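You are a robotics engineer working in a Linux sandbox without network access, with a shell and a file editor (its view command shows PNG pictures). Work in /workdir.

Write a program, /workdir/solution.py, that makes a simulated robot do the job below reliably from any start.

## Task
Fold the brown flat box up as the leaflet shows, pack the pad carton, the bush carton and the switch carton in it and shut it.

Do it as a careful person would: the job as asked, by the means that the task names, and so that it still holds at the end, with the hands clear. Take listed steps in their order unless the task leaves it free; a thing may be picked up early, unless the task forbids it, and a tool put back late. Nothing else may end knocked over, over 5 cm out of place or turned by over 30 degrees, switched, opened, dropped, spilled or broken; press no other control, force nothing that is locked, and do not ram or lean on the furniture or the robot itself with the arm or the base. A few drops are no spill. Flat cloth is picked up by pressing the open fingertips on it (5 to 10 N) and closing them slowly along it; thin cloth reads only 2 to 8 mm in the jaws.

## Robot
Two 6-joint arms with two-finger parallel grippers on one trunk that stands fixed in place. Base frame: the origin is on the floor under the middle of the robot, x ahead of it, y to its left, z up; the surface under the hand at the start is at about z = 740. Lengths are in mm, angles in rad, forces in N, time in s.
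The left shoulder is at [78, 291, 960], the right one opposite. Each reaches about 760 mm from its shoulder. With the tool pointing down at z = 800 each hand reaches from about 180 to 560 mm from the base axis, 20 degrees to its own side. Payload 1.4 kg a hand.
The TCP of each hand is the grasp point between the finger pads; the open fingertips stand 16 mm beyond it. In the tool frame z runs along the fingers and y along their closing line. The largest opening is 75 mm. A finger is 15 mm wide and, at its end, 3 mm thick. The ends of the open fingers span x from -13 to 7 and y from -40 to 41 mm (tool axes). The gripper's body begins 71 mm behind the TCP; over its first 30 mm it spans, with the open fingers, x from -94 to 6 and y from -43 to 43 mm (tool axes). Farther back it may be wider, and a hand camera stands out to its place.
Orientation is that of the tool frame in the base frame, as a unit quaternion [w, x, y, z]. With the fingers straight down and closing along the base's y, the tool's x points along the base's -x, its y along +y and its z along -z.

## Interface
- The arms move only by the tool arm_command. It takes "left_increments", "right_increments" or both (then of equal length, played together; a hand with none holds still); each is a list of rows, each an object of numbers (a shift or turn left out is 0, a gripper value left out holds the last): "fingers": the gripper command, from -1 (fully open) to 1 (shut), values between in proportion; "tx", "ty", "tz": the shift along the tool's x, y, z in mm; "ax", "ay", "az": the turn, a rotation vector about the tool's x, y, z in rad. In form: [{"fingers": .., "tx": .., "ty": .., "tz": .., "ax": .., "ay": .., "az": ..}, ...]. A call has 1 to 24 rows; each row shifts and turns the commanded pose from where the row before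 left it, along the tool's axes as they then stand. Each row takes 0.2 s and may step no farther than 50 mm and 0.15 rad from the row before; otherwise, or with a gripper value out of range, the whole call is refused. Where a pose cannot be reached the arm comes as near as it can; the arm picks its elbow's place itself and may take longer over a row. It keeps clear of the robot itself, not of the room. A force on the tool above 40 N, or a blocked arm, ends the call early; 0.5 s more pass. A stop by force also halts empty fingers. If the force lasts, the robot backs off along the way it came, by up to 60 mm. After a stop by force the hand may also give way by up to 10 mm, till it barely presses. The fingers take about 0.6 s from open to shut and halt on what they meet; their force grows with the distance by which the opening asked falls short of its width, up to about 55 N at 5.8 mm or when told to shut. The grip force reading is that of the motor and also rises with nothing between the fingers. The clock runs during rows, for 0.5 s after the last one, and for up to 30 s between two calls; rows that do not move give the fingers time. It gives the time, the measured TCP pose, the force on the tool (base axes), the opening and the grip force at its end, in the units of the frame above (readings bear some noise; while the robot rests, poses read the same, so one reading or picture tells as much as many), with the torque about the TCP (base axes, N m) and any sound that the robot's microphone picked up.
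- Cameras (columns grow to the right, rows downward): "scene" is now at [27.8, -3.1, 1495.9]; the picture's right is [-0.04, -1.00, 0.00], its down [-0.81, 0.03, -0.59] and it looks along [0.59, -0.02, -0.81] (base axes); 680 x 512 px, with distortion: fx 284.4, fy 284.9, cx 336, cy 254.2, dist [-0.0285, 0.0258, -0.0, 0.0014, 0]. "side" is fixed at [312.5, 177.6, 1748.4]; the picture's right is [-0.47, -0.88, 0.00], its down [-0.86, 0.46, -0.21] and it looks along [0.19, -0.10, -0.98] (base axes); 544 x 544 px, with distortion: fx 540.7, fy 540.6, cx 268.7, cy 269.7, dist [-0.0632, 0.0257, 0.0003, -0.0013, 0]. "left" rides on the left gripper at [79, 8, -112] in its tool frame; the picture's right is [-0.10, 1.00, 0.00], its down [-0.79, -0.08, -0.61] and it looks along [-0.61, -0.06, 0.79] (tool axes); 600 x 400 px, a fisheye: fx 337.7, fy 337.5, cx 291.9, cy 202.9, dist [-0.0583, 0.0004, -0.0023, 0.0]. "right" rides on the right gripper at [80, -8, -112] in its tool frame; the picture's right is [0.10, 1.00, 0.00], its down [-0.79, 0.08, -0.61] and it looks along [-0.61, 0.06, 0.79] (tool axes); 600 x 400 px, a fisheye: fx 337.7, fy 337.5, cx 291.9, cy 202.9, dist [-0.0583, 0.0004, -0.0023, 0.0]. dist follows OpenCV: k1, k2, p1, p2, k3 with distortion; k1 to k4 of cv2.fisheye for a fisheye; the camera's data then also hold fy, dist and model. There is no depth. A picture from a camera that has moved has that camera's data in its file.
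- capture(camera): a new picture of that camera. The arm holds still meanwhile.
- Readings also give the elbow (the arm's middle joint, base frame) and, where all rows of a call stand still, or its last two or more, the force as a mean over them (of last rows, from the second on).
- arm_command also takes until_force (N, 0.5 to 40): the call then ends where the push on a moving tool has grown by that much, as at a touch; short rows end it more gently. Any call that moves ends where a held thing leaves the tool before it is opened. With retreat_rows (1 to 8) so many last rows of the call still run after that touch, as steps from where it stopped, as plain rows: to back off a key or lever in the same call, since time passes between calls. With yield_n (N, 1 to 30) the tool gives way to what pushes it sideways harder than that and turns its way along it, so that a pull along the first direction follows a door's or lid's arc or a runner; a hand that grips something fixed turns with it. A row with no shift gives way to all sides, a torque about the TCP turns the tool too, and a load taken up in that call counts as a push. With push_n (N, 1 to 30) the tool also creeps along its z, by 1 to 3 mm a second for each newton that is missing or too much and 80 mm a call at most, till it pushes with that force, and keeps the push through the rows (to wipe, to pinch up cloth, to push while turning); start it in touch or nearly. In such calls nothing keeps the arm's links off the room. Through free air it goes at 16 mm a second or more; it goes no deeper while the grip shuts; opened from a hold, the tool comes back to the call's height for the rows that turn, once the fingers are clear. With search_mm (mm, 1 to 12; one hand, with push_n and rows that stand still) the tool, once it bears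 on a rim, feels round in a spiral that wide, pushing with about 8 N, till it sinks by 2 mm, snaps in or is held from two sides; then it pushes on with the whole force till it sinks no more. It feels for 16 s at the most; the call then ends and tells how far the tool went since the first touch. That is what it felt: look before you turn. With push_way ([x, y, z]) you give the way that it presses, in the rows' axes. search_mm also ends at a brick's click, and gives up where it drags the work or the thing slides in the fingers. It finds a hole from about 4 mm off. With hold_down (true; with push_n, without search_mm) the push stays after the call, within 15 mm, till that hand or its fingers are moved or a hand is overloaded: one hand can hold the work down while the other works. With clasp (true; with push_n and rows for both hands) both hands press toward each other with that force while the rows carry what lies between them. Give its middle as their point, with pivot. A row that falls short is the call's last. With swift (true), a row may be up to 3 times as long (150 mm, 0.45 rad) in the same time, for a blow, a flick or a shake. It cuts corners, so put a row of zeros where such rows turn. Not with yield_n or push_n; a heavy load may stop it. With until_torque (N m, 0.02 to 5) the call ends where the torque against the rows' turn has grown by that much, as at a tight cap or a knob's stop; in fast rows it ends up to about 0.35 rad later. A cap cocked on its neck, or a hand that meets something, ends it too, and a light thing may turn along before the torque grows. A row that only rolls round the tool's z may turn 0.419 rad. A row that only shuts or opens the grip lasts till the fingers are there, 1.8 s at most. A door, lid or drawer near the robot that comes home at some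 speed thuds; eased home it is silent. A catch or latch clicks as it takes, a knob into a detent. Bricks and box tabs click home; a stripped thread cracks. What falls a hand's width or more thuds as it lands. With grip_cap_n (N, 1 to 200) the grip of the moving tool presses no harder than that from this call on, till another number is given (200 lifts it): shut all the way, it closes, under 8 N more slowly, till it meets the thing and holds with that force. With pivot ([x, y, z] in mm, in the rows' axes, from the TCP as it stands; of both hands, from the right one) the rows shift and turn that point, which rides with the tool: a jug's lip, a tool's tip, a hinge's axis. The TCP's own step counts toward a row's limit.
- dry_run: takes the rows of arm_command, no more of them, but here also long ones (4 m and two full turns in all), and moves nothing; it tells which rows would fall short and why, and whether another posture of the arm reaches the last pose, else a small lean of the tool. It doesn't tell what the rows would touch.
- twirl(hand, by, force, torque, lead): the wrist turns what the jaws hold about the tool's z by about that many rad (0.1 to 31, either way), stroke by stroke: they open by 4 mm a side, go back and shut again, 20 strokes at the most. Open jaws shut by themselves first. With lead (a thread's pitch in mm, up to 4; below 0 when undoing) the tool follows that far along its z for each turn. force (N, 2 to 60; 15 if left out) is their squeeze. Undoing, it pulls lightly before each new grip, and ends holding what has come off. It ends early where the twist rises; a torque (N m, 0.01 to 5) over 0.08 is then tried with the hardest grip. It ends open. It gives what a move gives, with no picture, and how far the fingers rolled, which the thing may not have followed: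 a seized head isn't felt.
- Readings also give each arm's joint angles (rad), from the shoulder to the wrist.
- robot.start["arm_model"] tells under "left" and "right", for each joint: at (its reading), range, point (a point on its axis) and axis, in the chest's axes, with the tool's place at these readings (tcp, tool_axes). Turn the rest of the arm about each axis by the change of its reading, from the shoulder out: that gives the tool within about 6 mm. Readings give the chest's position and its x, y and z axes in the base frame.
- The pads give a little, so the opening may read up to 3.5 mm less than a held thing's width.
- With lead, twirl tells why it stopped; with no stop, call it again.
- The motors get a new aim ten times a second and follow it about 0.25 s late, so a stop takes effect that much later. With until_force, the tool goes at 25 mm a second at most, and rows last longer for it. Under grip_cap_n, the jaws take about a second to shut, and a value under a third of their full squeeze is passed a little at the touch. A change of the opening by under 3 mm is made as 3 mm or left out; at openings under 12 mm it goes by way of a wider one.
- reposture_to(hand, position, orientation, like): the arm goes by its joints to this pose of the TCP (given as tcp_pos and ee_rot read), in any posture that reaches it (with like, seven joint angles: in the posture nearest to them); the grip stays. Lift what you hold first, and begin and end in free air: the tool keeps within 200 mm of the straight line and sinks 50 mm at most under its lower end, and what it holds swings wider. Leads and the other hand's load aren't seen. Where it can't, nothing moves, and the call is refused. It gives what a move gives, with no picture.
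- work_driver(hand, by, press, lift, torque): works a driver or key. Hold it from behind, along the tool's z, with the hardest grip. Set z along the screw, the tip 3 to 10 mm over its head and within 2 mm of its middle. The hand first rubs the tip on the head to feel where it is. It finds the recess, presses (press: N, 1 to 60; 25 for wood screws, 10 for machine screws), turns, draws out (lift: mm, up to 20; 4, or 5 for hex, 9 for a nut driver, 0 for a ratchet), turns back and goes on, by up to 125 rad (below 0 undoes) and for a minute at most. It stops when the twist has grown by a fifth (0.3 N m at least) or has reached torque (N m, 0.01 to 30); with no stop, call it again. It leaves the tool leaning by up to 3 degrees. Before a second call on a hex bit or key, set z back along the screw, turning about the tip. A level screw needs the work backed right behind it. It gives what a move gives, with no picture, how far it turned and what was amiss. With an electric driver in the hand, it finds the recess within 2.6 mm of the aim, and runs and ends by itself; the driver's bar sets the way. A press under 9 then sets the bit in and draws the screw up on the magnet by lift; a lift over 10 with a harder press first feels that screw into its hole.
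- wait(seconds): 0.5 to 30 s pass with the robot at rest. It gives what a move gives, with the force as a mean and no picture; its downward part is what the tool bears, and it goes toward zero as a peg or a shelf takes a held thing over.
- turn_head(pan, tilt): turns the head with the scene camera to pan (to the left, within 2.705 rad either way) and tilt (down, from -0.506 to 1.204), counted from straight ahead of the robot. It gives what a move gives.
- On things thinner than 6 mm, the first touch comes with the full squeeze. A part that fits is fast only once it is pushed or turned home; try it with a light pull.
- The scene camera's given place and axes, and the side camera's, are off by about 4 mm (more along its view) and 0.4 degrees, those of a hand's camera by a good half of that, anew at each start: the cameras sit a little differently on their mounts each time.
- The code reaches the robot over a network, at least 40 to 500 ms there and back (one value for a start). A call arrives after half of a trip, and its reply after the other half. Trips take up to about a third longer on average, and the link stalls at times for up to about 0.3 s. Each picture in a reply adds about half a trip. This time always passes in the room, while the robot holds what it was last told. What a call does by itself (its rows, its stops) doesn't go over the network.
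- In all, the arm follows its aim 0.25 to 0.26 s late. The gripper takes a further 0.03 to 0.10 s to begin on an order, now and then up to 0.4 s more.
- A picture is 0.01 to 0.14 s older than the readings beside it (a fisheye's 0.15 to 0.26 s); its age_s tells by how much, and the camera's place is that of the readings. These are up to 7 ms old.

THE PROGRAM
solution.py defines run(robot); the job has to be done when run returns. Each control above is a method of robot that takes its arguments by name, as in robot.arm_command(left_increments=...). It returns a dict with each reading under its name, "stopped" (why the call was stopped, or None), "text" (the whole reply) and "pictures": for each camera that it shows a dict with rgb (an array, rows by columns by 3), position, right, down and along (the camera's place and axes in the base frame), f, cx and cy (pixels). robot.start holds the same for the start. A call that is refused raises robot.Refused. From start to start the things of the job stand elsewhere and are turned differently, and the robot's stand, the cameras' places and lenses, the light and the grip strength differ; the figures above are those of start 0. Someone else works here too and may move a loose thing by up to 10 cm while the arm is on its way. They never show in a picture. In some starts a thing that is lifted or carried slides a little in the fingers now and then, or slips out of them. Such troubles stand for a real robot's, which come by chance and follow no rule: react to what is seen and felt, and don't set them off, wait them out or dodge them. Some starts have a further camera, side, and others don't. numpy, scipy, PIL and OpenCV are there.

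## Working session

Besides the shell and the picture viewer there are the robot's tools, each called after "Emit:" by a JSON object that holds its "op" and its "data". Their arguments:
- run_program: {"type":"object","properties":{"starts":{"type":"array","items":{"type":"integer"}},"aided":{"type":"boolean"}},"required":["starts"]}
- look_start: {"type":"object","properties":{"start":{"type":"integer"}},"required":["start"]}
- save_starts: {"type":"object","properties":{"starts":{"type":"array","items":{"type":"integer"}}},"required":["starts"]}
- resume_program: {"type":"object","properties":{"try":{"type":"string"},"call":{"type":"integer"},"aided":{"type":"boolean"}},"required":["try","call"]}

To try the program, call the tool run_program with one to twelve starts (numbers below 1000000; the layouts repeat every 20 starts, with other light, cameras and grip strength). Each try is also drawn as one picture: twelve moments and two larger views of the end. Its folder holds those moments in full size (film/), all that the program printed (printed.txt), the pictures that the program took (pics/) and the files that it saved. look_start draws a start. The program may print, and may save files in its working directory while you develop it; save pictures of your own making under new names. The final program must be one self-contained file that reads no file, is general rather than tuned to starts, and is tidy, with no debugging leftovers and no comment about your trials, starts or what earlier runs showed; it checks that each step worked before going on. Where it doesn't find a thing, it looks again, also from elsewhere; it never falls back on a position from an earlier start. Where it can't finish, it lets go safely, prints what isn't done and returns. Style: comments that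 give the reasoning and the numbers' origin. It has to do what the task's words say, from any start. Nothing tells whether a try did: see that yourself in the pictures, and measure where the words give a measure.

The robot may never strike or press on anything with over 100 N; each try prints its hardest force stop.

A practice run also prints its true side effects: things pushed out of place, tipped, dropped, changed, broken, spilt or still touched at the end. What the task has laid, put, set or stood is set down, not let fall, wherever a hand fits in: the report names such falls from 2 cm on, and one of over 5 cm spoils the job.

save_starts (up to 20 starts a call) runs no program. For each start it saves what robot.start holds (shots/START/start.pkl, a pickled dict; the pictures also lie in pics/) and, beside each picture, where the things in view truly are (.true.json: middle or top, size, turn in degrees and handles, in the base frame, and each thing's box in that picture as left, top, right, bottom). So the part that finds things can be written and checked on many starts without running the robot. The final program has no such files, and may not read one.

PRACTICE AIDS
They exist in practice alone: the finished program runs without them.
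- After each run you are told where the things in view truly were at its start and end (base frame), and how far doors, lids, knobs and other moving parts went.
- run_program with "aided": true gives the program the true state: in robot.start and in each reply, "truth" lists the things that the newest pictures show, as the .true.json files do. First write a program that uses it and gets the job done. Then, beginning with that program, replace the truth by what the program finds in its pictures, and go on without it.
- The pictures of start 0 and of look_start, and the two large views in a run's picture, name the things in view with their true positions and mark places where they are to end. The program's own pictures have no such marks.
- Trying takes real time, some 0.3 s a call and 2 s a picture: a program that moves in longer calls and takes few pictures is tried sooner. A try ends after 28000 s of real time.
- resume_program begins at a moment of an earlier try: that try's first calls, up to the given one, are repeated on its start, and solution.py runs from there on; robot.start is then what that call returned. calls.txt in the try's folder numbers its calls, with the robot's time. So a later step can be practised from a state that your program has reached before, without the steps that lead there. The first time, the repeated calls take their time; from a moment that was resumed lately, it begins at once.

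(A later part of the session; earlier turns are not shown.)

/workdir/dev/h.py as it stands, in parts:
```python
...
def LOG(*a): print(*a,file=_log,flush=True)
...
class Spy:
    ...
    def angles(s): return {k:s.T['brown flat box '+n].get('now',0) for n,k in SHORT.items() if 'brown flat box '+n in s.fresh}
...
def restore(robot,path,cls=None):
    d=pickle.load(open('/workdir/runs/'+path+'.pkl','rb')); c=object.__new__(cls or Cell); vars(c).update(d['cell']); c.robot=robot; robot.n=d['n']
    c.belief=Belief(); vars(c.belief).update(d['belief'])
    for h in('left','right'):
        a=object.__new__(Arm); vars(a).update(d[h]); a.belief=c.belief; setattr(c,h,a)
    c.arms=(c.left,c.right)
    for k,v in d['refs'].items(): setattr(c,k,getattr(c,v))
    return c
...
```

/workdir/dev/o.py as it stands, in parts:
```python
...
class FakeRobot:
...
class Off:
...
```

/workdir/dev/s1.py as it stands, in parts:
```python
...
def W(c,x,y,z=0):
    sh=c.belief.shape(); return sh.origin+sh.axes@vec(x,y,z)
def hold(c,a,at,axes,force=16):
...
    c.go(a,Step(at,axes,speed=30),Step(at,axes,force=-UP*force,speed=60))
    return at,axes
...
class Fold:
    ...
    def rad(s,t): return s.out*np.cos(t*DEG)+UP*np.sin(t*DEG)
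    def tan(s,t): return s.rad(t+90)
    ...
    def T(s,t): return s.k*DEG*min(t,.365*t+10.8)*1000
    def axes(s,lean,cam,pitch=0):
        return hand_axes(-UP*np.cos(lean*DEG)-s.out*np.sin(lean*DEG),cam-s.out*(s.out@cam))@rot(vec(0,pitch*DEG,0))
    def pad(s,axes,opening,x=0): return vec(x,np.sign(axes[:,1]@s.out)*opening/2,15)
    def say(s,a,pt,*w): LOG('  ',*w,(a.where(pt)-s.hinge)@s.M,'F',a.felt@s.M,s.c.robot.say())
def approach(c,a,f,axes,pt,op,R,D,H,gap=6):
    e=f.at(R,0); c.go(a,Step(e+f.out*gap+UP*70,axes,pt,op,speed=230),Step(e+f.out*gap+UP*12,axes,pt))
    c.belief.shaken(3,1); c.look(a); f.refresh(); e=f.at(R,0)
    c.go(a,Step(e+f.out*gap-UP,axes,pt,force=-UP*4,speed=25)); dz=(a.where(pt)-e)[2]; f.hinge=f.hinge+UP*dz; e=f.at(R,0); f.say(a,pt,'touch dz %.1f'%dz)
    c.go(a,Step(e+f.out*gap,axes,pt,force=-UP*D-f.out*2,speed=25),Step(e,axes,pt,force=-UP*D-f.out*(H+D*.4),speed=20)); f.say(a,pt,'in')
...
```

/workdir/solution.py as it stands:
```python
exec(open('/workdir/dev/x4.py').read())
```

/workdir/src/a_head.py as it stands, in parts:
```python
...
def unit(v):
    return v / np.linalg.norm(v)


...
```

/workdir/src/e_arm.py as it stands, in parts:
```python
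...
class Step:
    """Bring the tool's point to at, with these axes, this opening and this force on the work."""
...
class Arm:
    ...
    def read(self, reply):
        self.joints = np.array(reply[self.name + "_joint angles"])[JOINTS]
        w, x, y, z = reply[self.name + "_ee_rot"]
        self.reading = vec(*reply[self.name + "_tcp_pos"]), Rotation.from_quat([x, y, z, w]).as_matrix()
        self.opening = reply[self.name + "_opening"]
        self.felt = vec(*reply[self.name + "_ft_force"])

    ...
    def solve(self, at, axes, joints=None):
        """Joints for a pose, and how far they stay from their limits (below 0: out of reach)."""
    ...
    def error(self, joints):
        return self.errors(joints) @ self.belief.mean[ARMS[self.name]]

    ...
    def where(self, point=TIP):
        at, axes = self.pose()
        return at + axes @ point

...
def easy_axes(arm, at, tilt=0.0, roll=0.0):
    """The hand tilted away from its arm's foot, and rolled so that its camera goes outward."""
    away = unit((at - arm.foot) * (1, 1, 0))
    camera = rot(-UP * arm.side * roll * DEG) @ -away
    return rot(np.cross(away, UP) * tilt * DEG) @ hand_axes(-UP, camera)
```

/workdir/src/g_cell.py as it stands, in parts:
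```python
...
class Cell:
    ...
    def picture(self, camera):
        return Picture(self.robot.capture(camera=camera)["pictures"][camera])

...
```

```bash
cd /workdir && cat dev/h.py dev/o.py dev/chk.sh dev/s1.py dev/x4.py dev/x5.py dev/lib.py
```

```text
# dev harness: logging, truth, checkpoints
import glob, pickle, json, sys, time, os
for _f in sorted(glob.glob('/workdir/src/*.py')): exec(compile(open(_f).read(),_f,'exec'))
np.set_printoptions(suppress=True,precision=1,linewidth=200)
_log=open('log.txt','w')
def LOG(*a): print(*a,file=_log,flush=True)
SHORT={'front wall':'front','wall top':'top','inner wall':'inner','back wall':'back','lid':'lid','lid flap':'flap','right side':('side',1),'left side':('side',-1),'right lid wing':('wing',1),'left lid wing':('wing',-1),
 'right back ear':('ear',1,1),'right front ear':('ear',1,-1),'left back ear':('ear',-1,1),'left front ear':('ear',-1,-1)}
def nm(k): return k if isinstance(k,str) else k[0][0]+''.join('+-'[s<0] for s in k[1:])
class Spy:
    def __init__(s,r): s.r=r; s.start=r.start; s.Refused=r.Refused; s.n=0; s.last=r.start; s.T={}; s.note(r.start)
    def note(s,rep):
        s.last=rep
        for t in rep.get('truth',[]): s.T[t['name']]=t
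        s.fresh={t['name'] for t in rep.get('truth',[])}
    def __getattr__(s,k):
        f=getattr(s.r,k)
        def g(**kw):
            s.n+=1; rep=f(**kw)
            if k!='dry_run':
                s.note(rep)
                for l in rep['text'].split('\n'):
                    if any(w in l for w in('sound','short','stopped','reach')): LOG('   !',s.n,l[:200])
            return rep
        return g
    def angles(s): return {k:s.T['brown flat box '+n].get('now',0) for n,k in SHORT.items() if 'brown flat box '+n in s.fresh}
    def box(s):
        t=s.T.get('brown flat box'); return None if t is None else vec(*t['centre'][:2],t['yaw'])
    def say(s):
        t=s.T.get('brown flat box',{})
        return ('#%d '%s.n)+('box %s %s t%s '%([int(v) for v in t['centre']],t['yaw'],t['tilt']) if t else '')+' '.join('%s=%.0f'%(nm(k),v) for k,v in s.angles().items() if abs(v)>.6)
def plain(o): return {k:v for k,v in vars(o).items() if not isinstance(v,(Belief,Arm,Spy,Cell)) and k not in('arms','robot') and not callable(v)}
def checkpoint(c,name):
    d=dict(n=c.robot.n,cell=plain(c),refs={k:v.name for k,v in vars(c).items() if isinstance(v,Arm)},belief=plain(c.belief),left=plain(c.left),right=plain(c.right))
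    pickle.dump(d,open(name+'.pkl','wb')); LOG('CHECKPOINT',name,'call',c.robot.n,'t',c.robot.last.get('t'))
def restore(robot,path,cls=None):
    d=pickle.load(open('/workdir/runs/'+path+'.pkl','rb')); c=object.__new__(cls or Cell); vars(c).update(d['cell']); c.robot=robot; robot.n=d['n']
    c.belief=Belief(); vars(c.belief).update(d['belief'])
    for h in('left','right'):
        a=object.__new__(Arm); vars(a).update(d[h]); a.belief=c.belief; setattr(c,h,a)
    c.arms=(c.left,c.right)
    for k,v in d['refs'].items(): setattr(c,k,getattr(c,v))
    return c
def overlay(pic,shape):
    im=pic.rgb.copy()
    for u in silhouette(shape,pic)[2]:
        if np.abs(u).max()<2000: cv2.circle(im,(int(round(u[0])),int(round(u[1]))),1,(255,0,0),-1)
    return im
def save(name,im): cv2.imwrite(name+'.png',im[...,::-1])
# offline: runs skills with an ideal robot and reports clearances
import os; os.makedirs('/tmp/o',exist_ok=True); os.chdir('/tmp/o')
exec(open('/workdir/dev/h.py').read())
V=vec; rv=rot; D2R=DEG
exec(open('/workdir/dev/geo.py').read())
from PIL import Image
import builtins
def LOG(*a): builtins.print(*a)
class KK:
    def __init__(s,a): s.a=a
    def chain(s,q):
        p,R,pts,J=s.a.chain(q); return p,R,pts,J[3:].T
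def parts(a,q,op): p,R=a.chain(q)[:2]; return hand_parts(p,R,op,KK(a),q)
HULLS={n:Hull([(x,y,z) for x,y in PANELS[n][3] for z in(-1.5,1.5)],nm(n)) for n in NAMES}
def boxp(sh): return [(HULLS[n],t,R) for n,(t,R) in sh.frames.items()]
class FakeRobot:
    n=0; last={}
    def say(s): return ''
    def angles(s): return {}
class Off:
    verbose=True; frames=[]; leaf=560
    def move(s,paths,**o):
        worst={}
        def note(k,g):
            if k not in worst or g[0]<worst[k][0]: worst[k]=g
        for steps in zip(*paths.values()):
            for a,st in zip(paths,steps):
                try: a.plan(st)
                except Trouble as e: LOG('   UNREACHABLE',e); raise
                if st.opening is not None: a.opening=st.opening
                a.joints=a.goal_joints; a.reading=a.chain(a.joints)[:2]
                q=a.commanded_joints; note('lim',(round(min((q-a.limits[:,0]).min(),(a.limits[:,1]-q).min()),2),a.name[0]))
                note('lead',(-round(np.linalg.norm(a.command[0]-a.reading[0])),a.name[0]))
            P={a:parts(a,a.goal_joints,a.opening) for a in s.arms}; Q={a:parts(a,a.commanded_joints,a.opening) for a in s.arms}
            note('hands',gap(P[s.left],P[s.right],60)); note('cmd',(round(bgap(rballs(s.left,s.left.commanded_joints),rballs(s.right,s.right.commanded_joints))),))
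            for a in paths:
                note('plate',min(gap(Q[a],PLATE),gap(P[a],PLATE))); z=lowest([h for h in P[a] if h[0].name[:3]!='tip']); note('table',(round(z[0]-740),z[1]))
                note('box',gap([h for h in P[a] if h[0].name[:3]!='tip'],boxp(s.belief.shape()),30))
                note('xmax',(-round(max(((h.v@R.T+p)@vec(1,0,-.25)).max()+185 for h,p,R in P[a])),))
        Off.frames.append([(P[s.left],(90,90,200)),(P[s.right],(90,170,90)),(boxp(s.belief.shape()),(200,160,110)),(PLATE,(80,80,80))])
        if s.verbose: LOG('  ',len(Off.frames)-1,sys._getframe(1).f_code.co_name if sys._getframe(1).f_code.co_name!='go' else sys._getframe(2).f_code.co_name,' '.join(k+':'+','.join(str(x) for x in v if x!='') for k,v in worst.items() if not (k in('hands','cmd') and v[0]>=60 or k=='plate' and v[0]>=40 or k=='box' and v[0]>=30 or k=='table' and v[0]>20 or k=='lim' and v[0]>.3 or k=='lead' and v[0]>-40 or k=='xmax' and v[0]>-520)))
    def look(s,arm=None,**k): return None,(100,100)
    def pause(s,*a,**k): pass
def offline(box,cls=None,mirror=False):
    cls=cls or Cell; r=FakeRobot(); r.start=pickle.load(open('/workdir/shots/13/start.pkl','rb'))
    c=type('O',(Off,cls),{})(r); c.belief.mean[:3]=box[0],box[1],box[2]*DEG
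    for a in c.arms:
        a.joints=a.solve(vec(300,420*a.side,935),hand_axes(-UP,vec(-1,0,0)))[0]; a.reading=a.chain(a.joints)[:2]; a.restart()
    return c
def show(ids,eyes=((0,0,1),(0.01,1,.1)),at=(370,30,790),scale=.9):
    ims=[[render(Off.frames[i],vec(*at)+1000*vec(*e),vec(*at),(440,400),scale) for i in ids] for e in eyes]
    Image.fromarray(np.vstack([np.hstack(r) for r in ims])).save('/workdir/pics/m.png')
def balls(a,q,op):
    p,R,pts,J=a.chain(q); ax=J[3:].T
    B=[(x,y,-68,27) for x in(-75,-45,-14) for y in(-22,22)]+[(x,s*(op/2+10),z,r) for s in(1,-1) for x,z,r in((-3,-5,10),(-12,-28,18),(-8,-55,17),(-45,-50,17),(-82,-60,16))]+[(-44,0,z,34) for z in(-105,-140,-170)]+[(81,y,-116,26) for y in(-8,8)]+[(35,0,-107,14)]
    B=np.array(B,float); w=pts[4]-ax[4]*((pts[4]-pts[3])@ax[4])
    A=[(*w,36),(*(w+unit(pts[4]-w)*35),36)]+[(*(pts[3]+(pts[2]-pts[3])*k),42) for k in(0,.2,.4,.6,.8,1)]
    return np.vstack([np.c_[B[:,:3]@R.T+p,B[:,3]],A])
def rballs(a,q):
    p,R,pts,J=a.chain(q); B=np.array([(-45,0,-190,53),(-42,0,-140,42),(-42,0,-86,38),(-25,0,-45,38),(0,0,-10,30),(86,0,-112,14)],float)
    return np.vstack([np.c_[B[:,:3]@R.T+p,B[:,3]],[(*pts[4],52),(*pts[3],66)]+[(*(pts[3]+(pts[2]-pts[3])*k),45) for k in(.25,.5,.75)]])
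def bgap(A,B): return (np.linalg.norm(A[:,None,:3]-B[None,:,:3],axis=2)-A[:,None,3]-B[None,:,3]).min()
def pgap(A): return (np.linalg.norm(np.maximum(np.c_[A[:,0]-162,np.maximum(A[:,2]-862,805-A[:,2])],0),axis=1)-A[:,3]).min()
def record(c,a,fn):
    # runs fn, gives the worker's true and commanded balls
    out=[]; plan=a.plan
    def spy(st):
        r=plan(st); op=a.opening if st.opening is None else st.opening; out.append((balls(a,a.goal_joints,op),rballs(a,a.commanded_joints))); return r
    a.plan=spy; v=Off.verbose; Off.verbose=False
    try: fn()
    finally: del a.plan; Off.verbose=v
    return np.vstack([o[0] for o in out]),np.vstack([o[1] for o in out])
def best_hold(c,h,rec,spots,force=16,tilts=(0,5,10,15,20),rolls=range(-110,111,15),n=4):
    res=[]
    for x,y in spots:
        at=W(c,x,y,3); best=[]
        for t in tilts:
            for r in rolls:
                ax=easy_axes(h,at,t,r); q,m=h.solve(at-ax@TIP,ax)
                if m<.1: continue
                F=-UP*force; ql=q+h.chain(q)[3].T@(np.r_[F,np.cross(ax@TIP,F)]/1000)/STIFFNESS
                if min((ql-h.limits[:,0]).min(),(h.limits[:,1]-ql).min())<.05: continue
                A,B=balls(h,q,0),balls(h,ql,0); g=(bgap(A,rec[0]),bgap(rballs(h,ql),rec[1]),pgap(B))
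                best.append((round(min(g)),t,r,[round(v) for v in g]))
        if best: res.append(((x,y),sorted(best)[::-1][:2]))
    for r in res: LOG(r)
# usage: chk.sh xN "(x,y,yaw)"  -- offline check, prints only tight spots
python3 -c "
exec(open('/workdir/dev/o.py').read()); exec(open('/workdir/dev/$1.py').read())
Off.picture=lambda *a:0; FakeRobot.box=lambda s:0
c=offline($2); body(c); $3" 2>&1 | grep -E "(plate|cmd|hands|table|box):(-|[0-9]([., ]|$)|1[0-2]([., ]|$))|lim:(-|0.0)|UNRE|^T|Error|File|xmax:-5[5-9]|xmax:-6" | cut -c1-130 | head -${N:-14}
echo "exec(open('/workdir/dev/$1.py').read())" > /workdir/solution.py
DOWN=hand_axes(-UP,vec(-1,0,0))
def W(c,x,y,z=0):
    sh=c.belief.shape(); return sh.origin+sh.axes@vec(x,y,z)
def hold(c,a,at,axes,force=16):
    c.go(a,Step(at-axes[:,2]*110,axes,opening=0,speed=230),Step(at+UP*12,axes))
    c.go(a,Step(at,axes,speed=30),Step(at,axes,force=-UP*force,speed=60))
    return at,axes
def side_try(c,a,hold_at,sx,y,lean,pitch,cam,H,D,opening=50,stepwise=False,angles=(10,20,30,40)):
    h=c.other(a); sh=c.belief.shape(); out=sh.axes[:,0]*sx; hinge=W(c,101.5*sx,y,1.5); R=50.9
    along=-UP*np.cos(lean*DEG)-out*np.sin(lean*DEG); axes=hand_axes(along,vec(0,cam,0)-out*(out@vec(0,cam,0)))@rot(vec(0,pitch*DEG,0))
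    pt=vec(-4*np.sign(pitch),np.sign(axes[:,1]@out)*opening/2,15)
    P=lambda r,t:hinge+r*(out*np.cos(t*DEG)+UP*np.sin(t*DEG))
    e=P(R,0)-UP*1.5
    c.go(a,Step(e+out*10+UP*90,axes,pt,opening,speed=230),Step(e+out*10+UP*12,axes,pt))
    c.look(a)
    def both(*sts):
        c.move({a:sts,h:[Step(*hold_at,force=-UP*16-.4*(s.force*vec(1,1,0)),speed=200) for s in sts]})
        LOG('  tip',(a.where(pt)-hinge)@np.array([out,np.cross(UP,out),UP]).T,'want',(sts[-1].at-hinge)@np.array([out,np.cross(UP,out),UP]).T,'F',a.felt@np.array([out,np.cross(UP,out),UP]).T,c.robot.say())
    both(Step(e+out*8,axes,pt,force=-UP*3,speed=30))
    both(Step(e,axes,pt,force=-UP*D-out*(H+D*.5),speed=20))
    sts=[]
    for t in angles:
        T=.33*DEG*min(t,.365*t+10.8)/.051; radial=out*np.cos(t*DEG)+UP*np.sin(t*DEG); tang=-out*np.sin(t*DEG)+UP*np.cos(t*DEG)
        sts.append(Step(P(R,t)-UP*1.5,axes,pt,force=-radial*H*(1-t/100)+tang*T,speed=200))
    if stepwise:
        for s in sts: both(s)
    else: both(*sts)
    return axes,pt,P,out,both
def press_axes(a,at,roll=0):
    r=np.linalg.norm((at-a.foot)[:2]); return easy_axes(a,at,np.clip((r-430)/4.3,0,30),roll)
def drag(c,goal,spots,force=9):
    start=c.belief.mean[:3].copy(); change=goal-start; change[2]=wrap(change[2])
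    def at(a,s): p=start+change*s; return vec(p[0],p[1],TABLE+CARD)+rot(UP*p[2])@vec(*spots[a],0)
    st=lambda a,s,h=0,**k:Step(at(a,s)+UP*h,press_axes(a,at(a,s),30),**k)
    c.move({a:[st(a,0,120,opening=0,speed=230),st(a,0,12)] for a in spots})
    n=int(max(np.linalg.norm(at(a,1)-at(a,0)) for a in spots)/12)+1
    P={}
    for a in spots:
        P[a]=[st(a,0,speed=30),st(a,0,force=-UP*force,speed=60)]
        for i in range(1,n+1): P[a].append(st(a,i/n,force=force*(.4*unit(at(a,i/n)-at(a,(i-1)/n))-UP),speed=70))
        P[a]+=[st(a,1,force=-UP*force),st(a,1,0,speed=60),st(a,1,15,speed=60),st(a,1,130)]
    c.move(P); c.belief.mean[:3]=start+change; c.belief.shaken(10,3)
def park(c,*arms): c.move({a:[Step(vec(300,420*a.side,950),DOWN,speed=230)] for a in arms or c.arms})
class Fold:
    # a crease seen from its end: place(r, angle), with the stiffness of the crease
    def __init__(s,c,x,y,out,k):
        s.c,s.xy,s.o,s.k=c,(x,y),vec(*out,0),k; s.refresh()
    def refresh(s):
        s.hinge=W(s.c,*s.xy,1.5); s.out=s.c.belief.shape().axes@s.o; s.M=np.array([s.out,np.cross(UP,s.out),UP]).T
    def rad(s,t): return s.out*np.cos(t*DEG)+UP*np.sin(t*DEG)
    def tan(s,t): return s.rad(t+90)
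    def at(s,r,t): return s.hinge+r*s.rad(t)-1.5*s.tan(t)
    def T(s,t): return s.k*DEG*min(t,.365*t+10.8)*1000
    def axes(s,lean,cam,pitch=0):
        return hand_axes(-UP*np.cos(lean*DEG)-s.out*np.sin(lean*DEG),cam-s.out*(s.out@cam))@rot(vec(0,pitch*DEG,0))
    def pad(s,axes,opening,x=0): return vec(x,np.sign(axes[:,1]@s.out)*opening/2,15)
    def say(s,a,pt,*w): LOG('  ',*w,(a.where(pt)-s.hinge)@s.M,'F',a.felt@s.M,s.c.robot.say())
def approach(c,a,f,axes,pt,op,R,D,H,gap=6):
    e=f.at(R,0); c.go(a,Step(e+f.out*gap+UP*70,axes,pt,op,speed=230),Step(e+f.out*gap+UP*12,axes,pt))
    c.belief.shaken(3,1); c.look(a); f.refresh(); e=f.at(R,0)
    c.go(a,Step(e+f.out*gap-UP,axes,pt,force=-UP*4,speed=25)); dz=(a.where(pt)-e)[2]; f.hinge=f.hinge+UP*dz; e=f.at(R,0); f.say(a,pt,'touch dz %.1f'%dz)
    c.go(a,Step(e+f.out*gap,axes,pt,force=-UP*D-f.out*2,speed=25),Step(e,axes,pt,force=-UP*D-f.out*(H+D*.4),speed=20)); f.say(a,pt,'in')
def unhold(c,a,ha): c.go(a,Step(*ha,speed=60),Step(ha[0]+UP*15,ha[1],speed=60),Step(ha[0]-ha[1][:,2]*110,ha[1]))
if 'Off' not in globals(): exec(open('/workdir/dev/h.py').read())
exec(open('/workdir/dev/s1.py').read())
def body(c):
    L,R=c.arms; b=c.belief; ang=lambda k:c.robot.angles().get(k,0)
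    at=W(c,120,100,3); ha=hold(c,R,at,easy_axes(R,at,0,10),18); LOG('hold',R.where()-at,R.felt)
    f=Fold(c,124,-68,(0,-1),.12); axes=f.axes(8,vec(-1,0,0),0); pt=f.pad(axes,40); H=6
    approach(c,L,f,axes,pt,40,59,2,H)
    c.go(L,*[Step(f.at(59,t),axes,pt,force=-f.rad(t)*H*(1-t/120)+f.tan(t)*f.T(t)/59,speed=200) for t in (3,8,15,23,31,39,47,55,60)]); f.say(L,pt,60); t=60
    c.go(L,Step(f.at(75,t),axes,pt,speed=100),Step(f.at(75,t)+UP*40,axes,pt)); f.say(L,pt,'rest')
    b.expect(('ear',1,-1),ang(('ear',1,-1)),3)
    c.go(L,Step(f.at(75,t)+UP*90+vec(0,60,0),axes,pt)); unhold(c,R,ha)
    at=W(c,-80,0,3); ha=hold(c,R,at,easy_axes(R,at,17,-10),18); LOG('hold',R.where()-at,R.felt)
    if 'Off' not in globals(): checkpoint(c,'ear')
    f=Fold(c,101.5,-68-19,(1,0),.4); axes=f.axes(18,vec(0,1,0),0); pt=f.pad(axes,50)
    approach(c,L,f,axes,pt,50,48,1,5)
    for t in (2,5,9,14,20,27,34,40,46):
        c.go(L,Step(f.at(48,t),axes,pt,force=f.T(t)/49*f.tan(t)-f.rad(t)*5*(1-t/70),speed=200)); f.say(L,pt,t)
    c.go(L,Step(f.at(70,t),axes,pt,speed=100),Step(f.at(70,t)+UP*50,axes,pt)); f.say(L,pt,'rest')
    if ang(('side',1))<8 and 'Off' not in globals(): return
    b.expect(('side',1),ang(('side',1)),3); b.expect(('ear',1,-1),ang(('ear',1,-1)),3)
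    if 'Off' not in globals(): checkpoint(c,'side')
    f=Fold(c,101.5,-45,(1,0),.4); axes=f.axes(15,vec(0,1,0),0); pt=f.pad(axes,50); t0=max(10,ang(('side',1)))
    c.go(L,Step(f.at(62,0)+UP*60,axes,pt),Step(f.at(62,0)+UP*5,axes,pt)); c.look(L)
    low=lambda t:f.at(51,t)-UP*10-f.out*2.7
    for t in (t0,30,45,60,75):
        c.go(L,Step(low(t),axes,pt,force=f.T(t)/51/np.sin((t+10)*DEG)*f.rad(170)*(.5 if t==t0 else 1),speed=100)); f.say(L,pt,t)
    for t in (90,105,120,135,145,150):
        c.go(L,Step(f.at(39,t),axes,pt,force=f.T(t)/39*f.tan(t),speed=100)); f.say(L,pt,t)
    c.go(L,*[Step(f.at(42,t),axes,pt,force=f.T(150)/39*f.tan(t)*max(0,t-100)/50,speed=100) for t in (135,120,105,90,70)],Step(f.at(42,70)+f.out*10+UP*50,axes,pt)); f.say(L,pt,'rest')
    c.look(L)
def run(robot):
    c=restore(Spy(robot),'027_start13/placed'); body(c)
exec(open('/workdir/dev/h.py').read()); exec(open('/workdir/dev/s1.py').read())
def row(a,p,q):
    (p0,R0),(p1,R1)=p,q; return dict(zip(("tx","ty","tz","ax","ay","az"),np.r_[R0.T@(p1-p0),rotvec(R0.T@R1)].tolist()))
def run(robot):
    robot=Spy(robot); c=Cell(robot); b=c.belief; L,R=c.arms
    c.move({a:[Step(vec(300,420*a.side,950),DOWN,opening=75,speed=230)] for a in c.arms})
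    pic=c.picture('scene'); place,score=find_blank(pic); b.mean[:3]=place; b.observe(pic,HEAD,np.kron(np.eye(2),pic.axes),pic.position)
    for a in c.arms:
        for (x,y,z),tilt,roll in (((260,130,880),0,0),((330,170,830),15,80),((400,40,820),20,-30),((300,-60,830),20,-90),((430,110,800),0,90),((300,60,790),10,30),((380,200,800),-10,0)):
            at=vec(x,y*a.side,z)+vec(0,b.mean[1],0)*.5
            c.go(a,Step(at,easy_axes(a,at,tilt,roll),speed=230)); before=a.where(); pic,fit=c.look(a)
            LOG(a.name,'corr',a.where()-before,fit,b.mean[ARMS[a.name]][6:9])
        park(c,a)
    for k in range(2):
        drag(c,vec(400,30,np.pi),{L:(0,-95),R:(0,150)}); c.look(L); c.look(R); LOG(robot.say(),b.mean[:2],b.mean[2]/DEG)
    park(c); checkpoint(c,'placed')
    rng=np.random.default_rng(0); D=[]
    while len(D)<110:
        p=vec(rng.uniform(270,450),rng.uniform(-120,0),rng.uniform(730,800)); Rr=easy_axes(R,p,rng.uniform(0,25),rng.uniform(-100,100))
        d=rot(UP*rng.uniform(-1.6,1.6))@vec(0,1,0); q=p+d*300+UP*rng.uniform(-30,50); Rl=easy_axes(L,p+d*150,rng.uniform(-5,25),rng.uniform(-100,100))@rot(vec(rng.uniform(-.3,.3),0,0))
        P=[q-d*12*i for i in range(22)]
        if R.solve(p,Rr)[1]<.1 or min(L.solve(P[i],Rl)[1] for i in(0,10,21))<.1 or min(q[0],P[-1][0])<255: continue
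        lr=[{},row(L,L.command,(P[0],Rl))]+[row(L,(P[i],Rl),(P[i+1],Rl)) for i in range(21)]; rr=[row(R,R.command,(p,Rr))]+[{}]*22
        try: D.append((p,Rr,P,Rl,robot.dry_run(left_increments=lr,right_increments=rr)['text']))
        except robot.Refused as e: LOG(e); break
    pickle.dump(D,open('dry.pkl','wb')); LOG(D[0][-1][:600])
import glob, pickle, json, sys, time
for _f in sorted(glob.glob('/workdir/src/*.py')): exec(compile(open(_f).read(),_f,'exec'))
np.set_printoptions(suppress=True,precision=1,linewidth=200)
from PIL import Image
def loadpic(f):
    f=f.replace('.png',''); d=json.load(open(f+'.json')); d['rgb']=np.array(Image.open(f+'.png').convert('RGB')); return Picture(d)
def truth_box(T):
    T={t['name']:t for t in T}
    M={'':(0,0),' lid':(0,189),' lid flap':(0,276.5),' inner wall':(0,-154.6),' wall top':(0,-126.3),' front wall':(0,-97.3),' back wall':(0,97),' left side':(-127.2,0),' right side':(127.2,0)}
    A=[];B=[]
    for k,v in M.items():
        t=T.get('brown flat box'+k)
        if t and t['centre'][2]<743.5: A.append(v);B.append(t['centre'][:2])
    if len(A)<3:
        t=T.get('brown flat box'); return None if t is None else vec(*t['centre'][:2],t['yaw']*DEG)
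    A=np.array(A)@[1,1j];B=np.array(B)@[1,1j]
    a=np.angle(((B-B.mean())*np.conj(A-A.mean())).sum()); t=B.mean()-A.mean()*np.exp(1j*a)
    return vec(t.real,t.imag,a)
def overlay(pic,shape):
    im=pic.rgb.copy(); im[pic.hidden>0]//=2
    pts,pan,px,n=silhouette(shape,pic)
    for u in px:
        if np.abs(u).max()<2000: cv2.circle(im,(int(round(u[0])),int(round(u[1]))),1,(255,0,0),-1)
    return im
def sheet(ims,cols,out='/workdir/pics/m.png',sc=1):
    h=max(i.shape[0] for i in ims); w=max(i.shape[1] for i in ims); M=np.zeros((h*((len(ims)+cols-1)//cols),w*cols,3),'u1')
    for k,i in enumerate(ims): M[k//cols*h:k//cols*h+i.shape[0],k%cols*w:k%cols*w+i.shape[1]]=i
    Image.fromarray(cv2.resize(M,None,fx=sc,fy=sc,interpolation=cv2.INTER_AREA)).save(out)
```

View /workdir/start0/pics/000_scene.png

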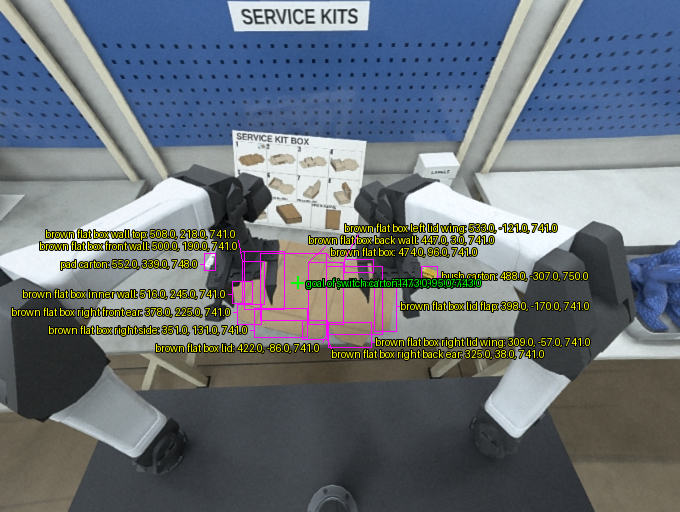

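```bash
cd /workdir
cat > dev/x6.py <<'E'
if 'Off' not in globals(): exec(open('/workdir/dev/h.py').read())
exec(open('/workdir/dev/s1.py').read())
def body(c):
    L,R=c.arms; b=c.belief; ang=lambda k:c.robot.angles().get(k,0)
    at=W(c,-113,40,3); ha=hold(c,R,at,easy_axes(R,at,8,70),18); LOG('hold',R.where()-at,R.felt)
    f=Fold(c,-101.5,10,(1,0),.6); axes=f.axes(8,vec(0,1,0),0); pt=f.pad(axes,40); H=6; r=253.9
    approach(c,L,f,axes,pt,40,r,2,H)
    for ts in ((1,2.5,5),(8,12),(16,20),(25,30),(35,)):
        c.go(L,*[Step(f.at(r-t*.03,t),axes,pt,force=-f.rad(t)*H+f.tan(t)*(.3+f.T(t)/r),speed=200) for t in ts]); f.say(L,pt,ts[-1])
    c.picture('scene')
    c.go(L,*[Step(f.at(r-t*.03,t),axes,pt,force=-f.rad(t)*H+f.tan(t)*(.3+f.T(35)/r*max(0,t-11)/24),speed=200) for t in (28,20,12,6,2)]); f.say(L,pt,'down')
    c.go(L,Step(f.at(r+10,1),axes,pt,speed=60),Step(f.at(r+10,1)+UP*80,axes,pt)); unhold(c,R,ha); f.say(L,pt,'rest')
def run(robot):
    c=restore(Spy(robot),'027_start13/placed'); body(c)
E
sh dev/chk.sh x6 "(395,27,175)"
```

```text
   2 approach hands:34.7,arm,arm cmd:-1 plate:22.3,body,plate
   4 approach lead:-45,l cmd:6 plate:29.3,body,plate box:23.7,mid-,s+
   5 body lead:-44,l hands:58.9,arm,arm cmd:-10 plate:28.8,tail-,plate box:28.2,mid-,s+
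   6 body lead:-42,l hands:38.9,arm,arm cmd:-22 plate:32.2,tail-,plate
   7 body lead:-40,l hands:20.9,arm,arm cmd:-26
   8 body hands:1.6,arm,arm cmd:-22
   9 body hands:-1.7,arm,arm cmd:-11
   10 body hands:5.6,arm,arm cmd:-27 plate:28.4,tail-,plate
   11 body hands:32.6,arm,arm cmd:4 plate:24.2,body,plate box:28.3,mid-,s+
   12 unhold hands:32.6,arm,arm cmd:7 box:24.6,mid+,back
```

```bash
cd /workdir && sed -i 's/W(c,-113,40,3); ha=hold(c,R,at,easy_axes(R,at,8,70),18)/W(c,-113,55,3); ha=hold(c,R,at,easy_axes(R,at,3,80),18)/; s/Fold(c,-101.5,10,/Fold(c,-101.5,-50,/' dev/x6.py && sh dev/chk.sh x6 "(395,27,175)" "show([1,5,8])"; cat dev/geo.py | head -60
```

```text
from scipy.spatial import ConvexHull
def mirror(half): return half+[(-x,y) for x,y in half[::-1]]
def flipx(P): return [(-x,y) for x,y in P]
def flipy(P): return [(x,-y) for x,y in P]
_side=[(101.5,-68),(152.4,-68),(152.4,68),(101.5,68)]
_ear=[(103.5,68),(150.5,68),(150.5,109),(140,127),(103.5,127)]
_wing=[(97,130),(111,139),(121,150),(140,178),(140,233),(97,248)]
# name: parent, hinge point, axis, polygon
PAN={'base':(None,None,None,mirror([(101.5,-71.5),(101.5,71.5)])),
 'rs':('base',(101.5,0),(0,-1),_side),'ls':('base',(-101.5,0),(0,1),flipx(_side)),
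 'rbe':('rs',(0,68),(1,0),_ear),'lbe':('ls',(0,68),(1,0),flipx(_ear)),
 'rfe':('rs',(0,-68),(-1,0),flipy(_ear)),'lfe':('ls',(0,-68),(-1,0),flipx(flipy(_ear))),
 'fw':('base',(0,-71.5),(-1,0),mirror([(101.5,-122.5),(101.5,-71.5)])),
 'wt':('fw',(0,-122.5),(-1,0),mirror([(99,-129.8),(99,-122.5)])),
 'iw':('wt',(0,-129.8),(-1,0),mirror([(95,-177.5),(98.5,-129.8)])),
 'bw':('base',(0,71.5),(1,0),mirror([(100.5,71.5),(100.5,122.5)])),
 'lid':('bw',(0,122.5),(1,0),mirror([(97,122.5),(97,255.5)])),
 'rlw':('lid',(97,0),(0,-1),_wing),'llw':('lid',(-97,0),(0,1),flipx(_wing)),
 'lf':('lid',(0,255.5),(1,0),mirror([(92,255.5),(80,298)]))}
def panel_frames(ang,tb=np.zeros(3),Rb=np.eye(3)):
    F={}
    for n,(par,pt,ax,_) in PAN.items():
        if par is None: F[n]=(tb+Rb@V(0,0,1.5),Rb); continue
        t,R=F[par]; Q=rv(V(*ax,0)*ang.get(n,0)*D2R); c=V(*pt,0)
        F[n]=(t+R@(c-Q@c),R@Q)
    return F
class Hull:
    def __init__(s,pts,name='',step=5):
        s.v=np.array(pts,float); h=ConvexHull(s.v); s.eq=np.unique(h.equations.round(4),axis=0); s.tri=h.simplices; s.name=name
        E={}
        for t,e in zip(h.simplices,h.equations.round(3)):
            for i in range(3): E.setdefault(tuple(sorted((t[i],t[i-1]))),[]).append(tuple(e))
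        s.edges=[k for k,v in E.items() if v[0]!=v[1]]
        s.pts=np.vstack([np.linspace(s.v[a],s.v[b],2+int(np.linalg.norm(s.v[a]-s.v[b])/step)) for a,b in s.edges])
        s.c=s.v.mean(0); s.r=np.linalg.norm(s.v-s.c,axis=1).max()
    def sd(s,P): return (P@s.eq[:,:3].T+s.eq[:,3]).max(1)
def cuboid(x,y,z,name='',step=8): return Hull([(a,b,c) for a in x for b in y for c in z],name,step)
PH={n:Hull([(x,y,z) for x,y in p[3] for z in(-1.5,1.5)],n) for n,p in PAN.items()}
def _fing(s):
    f=lambda pts,n:Hull([(x,s*y,z) for x,z,t in pts for y in(0,t)],n+'+-'[s<0],3 if n=='tip' else 6)
    return [f([(6.5,15,2),(-5,15,2),(6.5,-14,7),(-28,-14,4)],'tip'),f([(6.5,-14,7),(-28,-14,4),(-50,-35,6),(6.5,-52,23),(6.5,-64,24),(-50,-64,24),(-50,-52,20)],'mid'),f([(-50,-35,6),(-50,-52,20),(-50,-66,24),(-96,-66,24),(-96,-55,22)],'tail')]
FING={1:_fing(1),-1:_fing(-1)}
def _cyl(x,r,z,n): return Hull([(x+r*np.cos(a),r*np.sin(a),k) for a in np.arange(10)*np.pi/5 for k in z],n,15)
BODY=[cuboid((-96,7),(-43,43),(-86,-56),'body'),_cyl(-44,31,(-175,-86),'motor'),cuboid((-100,-70),(-15,15),(-105,-86),'gear'),cuboid((-15,70),(-7,7),(-113,-101),'stalk'),cuboid((62,100),(-24,24),(-135,-97),'cam')]
_ball=lambda r,n:Hull([r*unit(v) for v in np.array(np.meshgrid(*[[-1,0,1]]*3)).reshape(3,-1).T if v.any()],n,25)
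BALL={r:_ball(r,'arm') for r in(36,42)}
def hand_parts(p,R,op,K=None,q=None):
    o=[(h,p,R) for h in BODY]
    for s in(1,-1): o+=[(h,p+R[:,1]*s*op/2,R) for h in FING[s]]
    if K is not None:
        _,_,pts,axs=K.chain(q); I=np.eye(3); w=pts[4]-axs[4]*((pts[4]-pts[3])@axs[4])
        o+=[(BALL[36],w,I),(BALL[36],w+unit(pts[4]-w)*35,I),(BALL[42],pts[3],I)]+[(BALL[42],pts[3]+(pts[2]-pts[3])*k,I) for k in(.2,.4,.6,.8,1)]
    return o
def box_parts(ang,tb=np.zeros(3),Rb=np.eye(3)): return [(PH[n],t,R) for n,(t,R) in panel_frames(ang,tb,Rb).items()]
PLATE=[(cuboid((0,162),(-420,420),(805,862),'plate',10),np.zeros(3),np.eye(3))]
def gaps(A,B,lim=40):
    out=[]
    for h,p,R in A:
        for g,t,Q in B:
            if np.linalg.norm(p+R@h.c-t-Q@g.c)>h.r+g.r+lim: continue
```

Emit:
{"op": "run_program", "data": {"starts": []}}

```text
refused: 1 to 12 whole numbers below 1000000
```

Emit:
{"op": "resume_program", "data": {"try": "027_start13", "call": 43, "aided": true}}

```text
start 13: the program crashed; ended at 74 s after 0 calls; force stops 0; side effects: none; picture: runs/030_start13/film.png
truly, at the start (base frame, mm): brown flat box middle [374.0, 34.0, 741.0], turned 172.0 degrees; pad carton middle [377.0, 341.0, 748.0], turned -11.0 degrees; brown flat box inside top [374.0, 32.0, 743.0], turned 172.0 degrees; bush carton middle [601.0, -307.0, 750.0], turned 54.0 degrees; switch carton middle [410.0, -372.0, 751.0], turned -56.0 degrees; brown flat box lid flap middle [335.0, -240.0, 741.0], turned to 0.0 degrees (shut 90.0, open 0.0); brown flat box lid middle [348.0, -153.0, 741.0], turned to -0.0 degrees (shut 90.0, open 0.0); brown flat box right side middle [248.0, 52.0, 741.0], turned to 0.0 degrees (shut 90.0, open 0.0); brown flat box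 right lid wing middle [232.0, -140.0, 741.0], turned to 0.0 degrees (shut 90.0, open 0.0); brown flat box right front ear middle [262.0, 148.0, 741.0], turned to -0.0 degrees (shut 90.0, open 0.0); brown flat box left lid wing middle [462.0, -173.0, 741.0], turned to 0.0 degrees (shut 90.0, open 0.0); brown flat box right back ear middle [235.0, -44.0, 741.0], turned to 0.0 degrees (shut 90.0, open 0.0); brown flat box back wall middle [360.0, -62.0, 741.0], turned to -0.0 degrees (shut 90.0, open 0.0); brown flat box front wall middle [388.0, 130.0, 741.0], turned to -0.0 degrees (shut 90.0, open 0.0); brown flat box wall top middle [392.0, 159.0, 741.0], turned to -0.0 degrees (shut 90.0, open 0.0); brown flat box inner wall middle [396.0, 187.0, 741.0], turned to -0.0 degrees (shut 90.0, open 0.0)
truly, at the end (base frame, mm): brown flat box middle [395.0, 27.0, 742.0], turned 175.0 degrees; pad carton middle [377.0, 341.0, 748.0], turned -11.0 degrees; brown flat box inside top [395.0, 25.0, 743.0], turned 175.0 degrees; bush carton middle [601.0, -307.0, 750.0], turned 54.0 degrees; switch carton middle [410.0, -372.0, 751.0], turned -56.0 degrees; brown flat box lid flap middle [372.0, -249.0, 742.0], turned to 0.0 degrees (shut 90.0, open 0.0); brown flat box inner wall middle [408.0, 181.0, 742.0], turned to 0.0 degrees (shut 90.0, open 0.0); brown flat box right lid wing middle [263.0, -155.0, 742.0], turned to 0.2 degrees (shut 90.0, open 0.0); brown flat box lid middle [379.0, -162.0, 741.0], turned to 0.0 degrees (shut 90.0, open 0.0); brown flat box right front ear middle [277.0, 134.0, 742.0], turned to 0.0 degrees (shut 90.0, open 0.0); brown flat box wall top middle [406.0, 152.0, 742.0], turned to 0.2 degrees (shut 90.0, open 0.0); brown flat box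 front wall middle [404.0, 123.0, 741.0], turned to 0.0 degrees (shut 90.0, open 0.0); brown flat box left lid wing middle [495.0, -175.0, 742.0], turned to 0.2 degrees (shut 90.0, open 0.0); brown flat box back wall middle [387.0, -70.0, 742.0], turned to -0.0 degrees (shut 90.0, open 0.0); brown flat box right back ear middle [261.0, -59.0, 742.0], turned to 0.0 degrees (shut 90.0, open 0.0); brown flat box left front ear middle [530.0, 113.0, 742.0], turned to 0.0 degrees (shut 90.0, open 0.0)
truly, parts that move: brown flat box lid flap turns from 90 (shut) to 0 (open) degrees: 0 at the start, 0 to 0 on the way, 0 at the end; brown flat box lid turns from 90 (shut) to 0 (open) degrees: -0 at the start, -0 to -0 on the way, 0 at the end; brown flat box right side turns from 90 (shut) to 0 (open) degrees: 0 at the start, 0 to 0 on the way, 0 at the end; brown flat box right lid wing turns from 90 (shut) to 0 (open) degrees: 0 at the start, 0 to 0.2 on the way, 0.2 at the end; brown flat box right front ear turns from 90 (shut) to 0 (open) degrees: -0 at the start, -0 to -0 on the way, 0 at the end; brown flat box left lid wing turns from 90 (shut) to 0 (open) degrees: 0 at the start, 0 to 0.2 on the way, 0.2 at the end; brown flat box right back ear turns from 90 (shut) to 0 (open) degrees: 0 at the start, 0 to 0 on the way, 0 at the end; brown flat box back wall turns from 90 (shut) to 0 (open) degrees: -0 at the start, -0 to -0 on the way, -0 at the end
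Traceback (most recent call last):
  File "<string>", line 14, in run
  File "<string>", line 5, in body
  File "<string>", line 5, in hold
  File "/workdir/src/g_cell.py", line 49, in go
    self.move({arm: steps}, **options)
    ~~~~~~~~~^^^^^^^^^^^^^^^^^^^^^^^^^
  File "/workdir/src/g_cell.py", line 29, in move
    rows[arm] += arm.plan(step)
                 ~~~~~~~~^^^^^^
  File "/workdir/src/e_arm.py", line 163, in plan
    joints = self.joints_for(start + (step.at - start) * share - axes @ point, axes)
  File "/workdir/src/e_arm.py", line 131, in joints_for
    raise Trouble(f"the {self.name} arm cannot reach {at.round()}")
<run_path>.Trouble: the right arm cannot reach [496. -38. 868.]
```

```bash
cd /workdir && cat > dev/last.sh <<'E'
d=$(ls -d /workdir/runs/* | tail -1); echo $d; cut -c1-${W:-170} $d/log.txt
E
sh dev/last.sh
```

```text
/workdir/runs/030_start13
```

```bash
cd /workdir && cat >> dev/o.py <<'E'
def offline_from(path,cls=None):
    cls=cls or Cell; c=restore(FakeRobot(),path,type('O',(Off,cls),{}))
    for a in c.arms: a.joints=a.goal_joints
    return c
E
cat > dev/chk.sh <<'E'
# usage: chk.sh xN [extra python] -- offline check from the checkpoint FROM named in dev/xN.py; prints only tight spots
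python3 -c "
exec(open('/workdir/dev/o.py').read()); exec(open('/workdir/dev/$1.py').read())
Off.picture=lambda *a:0; FakeRobot.box=lambda s:0
c=offline_from(FROM); body(c); $2" 2>&1 | grep -E "(plate|cmd|hands|table|box):(-|[0-9]([., ]|$)|1[0-2]([., ]|$))|lim:(-|0.0)|UNRE|^T|Error|File|xmax:-5[5-9]|xmax:-6|^>" | cut -c1-130 | head -${N:-14}
echo "exec(open('/workdir/dev/$1.py').read())" > /workdir/solution.py
E
cat >> dev/s1.py <<'E'
def eased(a,at,axes,pt=TIP,margin=.15):
    # tilt the hand away from its foot until the pose is well in reach
    away=unit((at-a.foot)*(1,1,0))
    for t in range(0,60,4):
        ax=rot(np.cross(away,UP)*t*DEG)@axes; e=a.error(a.goal_joints)
        if a.solve(at-ax@pt-e[:3],rot(-e[3:])@ax)[1]>margin: return ax
    return axes
def hold(c,a,at,axes,force=16):
    up=at-axes[:,2]*90
    c.go(a,Step(up,eased(a,up,axes),opening=0,speed=230),Step(at+UP*12,axes))
    c.go(a,Step(at,axes,speed=30),Step(at,axes,force=-UP*force,speed=60))
    return at,axes
def unhold(c,a,ha):
    up=ha[0]-ha[1][:,2]*90; c.go(a,Step(*ha,speed=60),Step(ha[0]+UP*15,ha[1],speed=60),Step(up,eased(a,up,ha[1])))
E
sed -i "s#^def run(robot):#FROM='027_start13/placed'\ndef run(robot):#; s#restore(Spy(robot),'027_start13/placed')#restore(Spy(robot),FROM)#; s/easy_axes(R,at,3,80)/easy_axes(R,at,6,85)/" dev/x6.py; sh dev/chk.sh x6 "show([1,5,8])"
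```

```text
(no output)
```

Emit:
{"op": "resume_program", "data": {"try": "027_start13", "call": 43, "aided": true}}

```text
start 13: the program crashed; ended at 92 s after 8 calls; force stops 0; side effects: kit box right side is still touched; kit box left side is still touched; picture: runs/031_start13/film.png
truly, at the start (base frame, mm): brown flat box middle [374.0, 34.0, 741.0], turned 172.0 degrees; pad carton middle [377.0, 341.0, 748.0], turned -11.0 degrees; brown flat box inside top [374.0, 32.0, 743.0], turned 172.0 degrees; bush carton middle [601.0, -307.0, 750.0], turned 54.0 degrees; switch carton middle [410.0, -372.0, 751.0], turned -56.0 degrees; brown flat box lid flap middle [335.0, -240.0, 741.0], turned to 0.0 degrees (shut 90.0, open 0.0); brown flat box lid middle [348.0, -153.0, 741.0], turned to -0.0 degrees (shut 90.0, open 0.0); brown flat box right side middle [248.0, 52.0, 741.0], turned to 0.0 degrees (shut 90.0, open 0.0); brown flat box right lid wing middle [232.0, -140.0, 741.0], turned to 0.0 degrees (shut 90.0, open 0.0); brown flat box right front ear middle [262.0, 148.0, 741.0], turned to -0.0 degrees (shut 90.0, open 0.0); brown flat box left lid wing middle [462.0, -173.0, 741.0], turned to 0.0 degrees (shut 90.0, open 0.0); brown flat box right back ear middle [235.0, -44.0, 741.0], turned to 0.0 degrees (shut 90.0, open 0.0); brown flat box back wall middle [360.0, -62.0, 741.0], turned to -0.0 degrees (shut 90.0, open 0.0); brown flat box front wall middle [388.0, 130.0, 741.0], turned to -0.0 degrees (shut 90.0, open 0.0); brown flat box wall top middle [392.0, 159.0, 741.0], turned to -0.0 degrees (shut 90.0, open 0.0); brown flat box inner wall middle [396.0, 187.0, 741.0], turned to -0.0 degrees (shut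 90.0, open 0.0)
truly, at the end (base frame, mm): brown flat box middle [399.0, 28.0, 757.0], turned 174.0 degrees; pad carton middle [377.0, 341.0, 748.0], turned -11.0 degrees; brown flat box inside top [399.0, 27.0, 759.0], turned 174.0 degrees; bush carton middle [601.0, -307.0, 750.0], turned 54.0 degrees; switch carton middle [410.0, -372.0, 751.0], turned -56.0 degrees; brown flat box left back ear middle [514.0, -81.0, 742.0], turned to 0.5 degrees (shut 90.0, open 0.0); brown flat box right side middle [274.0, 41.0, 777.0], turned to 2.2 degrees (shut 90.0, open 0.0); brown flat box right front ear middle [284.0, 138.0, 778.0], turned to 0.0 degrees (shut 90.0, open 0.0); brown flat box left side middle [524.0, 15.0, 742.0], turned to 8.8 degrees (shut 90.0, open 0.0); brown flat box back wall middle [389.0, -68.0, 758.0], turned to 2.5 degrees (shut 90.0, open 0.0); brown flat box left lid wing middle [494.0, -175.0, 745.0], turned to 1.4 degrees (shut 90.0, open 0.0); brown flat box right back ear middle [264.0, -55.0, 777.0], turned to 0.0 degrees (shut 90.0, open 0.0); brown flat box front wall middle [409.0, 125.0, 757.0], turned to 0.1 degrees (shut 90.0, open 0.0); brown flat box left front ear middle [534.0, 112.0, 742.0], turned to 0.0 degrees (shut 90.0, open 0.0); brown flat box wall top middle [412.0, 154.0, 757.0], turned to 0.2 degrees (shut 90.0, open 0.0); brown flat box lid middle [380.0, -160.0, 762.0], turned to 0.5 degrees (shut 90.0, open 0.0)
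truly, parts that move: brown flat box lid flap turns from 90 (shut) to 0 (open) degrees: 0 at the start, 0 to 0 on the way, 0 at the end; brown flat box lid turns from 90 (shut) to 0 (open) degrees: -0 at the start, -0.1 to 0.5 on the way, 0.5 at the end; brown flat box right side turns from 90 (shut) to 0 (open) degrees: 0 at the start, 0 to 2.2 on the way, 2.2 at the end; brown flat box right lid wing turns from 90 (shut) to 0 (open) degrees: 0 at the start, 0 to 0.2 on the way, 0.2 at the end; brown flat box right front ear turns from 90 (shut) to 0 (open) degrees: -0 at the start, -0 to -0 on the way, 0 at the end; brown flat box left lid wing turns from 90 (shut) to 0 (open) degrees: 0 at the start, 0 to 1.4 on the way, 1.4 at the end; brown flat box right back ear turns from 90 (shut) to 0 (open) degrees: 0 at the start, 0 to 0 on the way, 0 at the end; brown flat box back wall turns from 90 (shut) to 0 (open) degrees: -0 at the start, -0 to 2.5 on the way, 2.5 at the end
Traceback (most recent call last):
  File "<string>", line 15, in run
  File "<string>", line 9, in body
  File "/workdir/src/g_cell.py", line 49, in go
    self.move({arm: steps}, **options)
    ~~~~~~~~~^^^^^^^^^^^^^^^^^^^^^^^^^
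  File "/workdir/src/g_cell.py", line 46, in move
    raise Trouble(reply["text"])
<run_path>.Trouble: t: 91.6
left_tcp_pos: [272.8, 87.2, 802.9]
left_ee_rot: [0.061, 0.733, 0.675, 0.059]
left_ft_force: [-4.2, 2.7, -1.5]
left_wrist_torque: [-0.05, 0.08, -0.01]
left_opening: 40.3
left_gripper_force: 1.9
left_joint angles: [0.953, 0.368, 0.0, 2.161, 0.506, 1.702, -0.709]
left_elbow: [127.1, 206.2, 1205.9]
left hand out of reach, approached as far as the arm can: row 2 (row 2: the arm would meet the other arm; short by 10.0 mm and 0.0 rad)
right_tcp_pos: [505.6, -43.9, 755.7]
right_ee_rot: [-0.018, 0.86, -0.51, 0.0]
right_ft_force: [-0.4, -0.2, 19.7]
right_wrist_torque: [0.02, -0.07, 0.02]
right_opening: 0.0
right_gripper_force: 38.8
right_joint angles: [0.602, 1.185, 0.0, 0.878, 1.047, 1.557, -1.468]
right_elbow: [278.0, -149.9, 1059.0]
left joints allow a turn about the tool's z of: [1.222, 0.0]
chest position: [-0.4, 0.2, 960.1]
chest axes: [[1.0, 0.0, 0.0004], [0.0, 1.0, -0.0001], [-0.0004, 0.0001, 1.0]]
head pan, tilt: [-0.037, 1.07]
```

```bash
sh /workdir/dev/last.sh
```

```text
/workdir/runs/031_start13
hold [-2.9  0.3 -1.3] [-1.5 -1.7 20.7]
   touch dz 2.1 [267.1  -3.   -1.5] F [ 1.8 -0.8 11.7] #48 box [395, 27, 741] 175.0 t0 
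   in [248.8  -2.3  -0.6] F [ 8.7 -1.6  7.5] #49 box [396, 27, 742] 175.0 t0 
   5 [247.8  -4.5  18.6] F [ 3.4 -0.4 -1. ] #50 box [398, 28, 749] 174.0 t4 back=1 s+=1 s-=4 w-=1
   ! 51 left hand out of reach, approached as far as the arm can: row 2 (row 2: the arm would meet the other arm; short by 10.0 mm and 0.0 rad)
```

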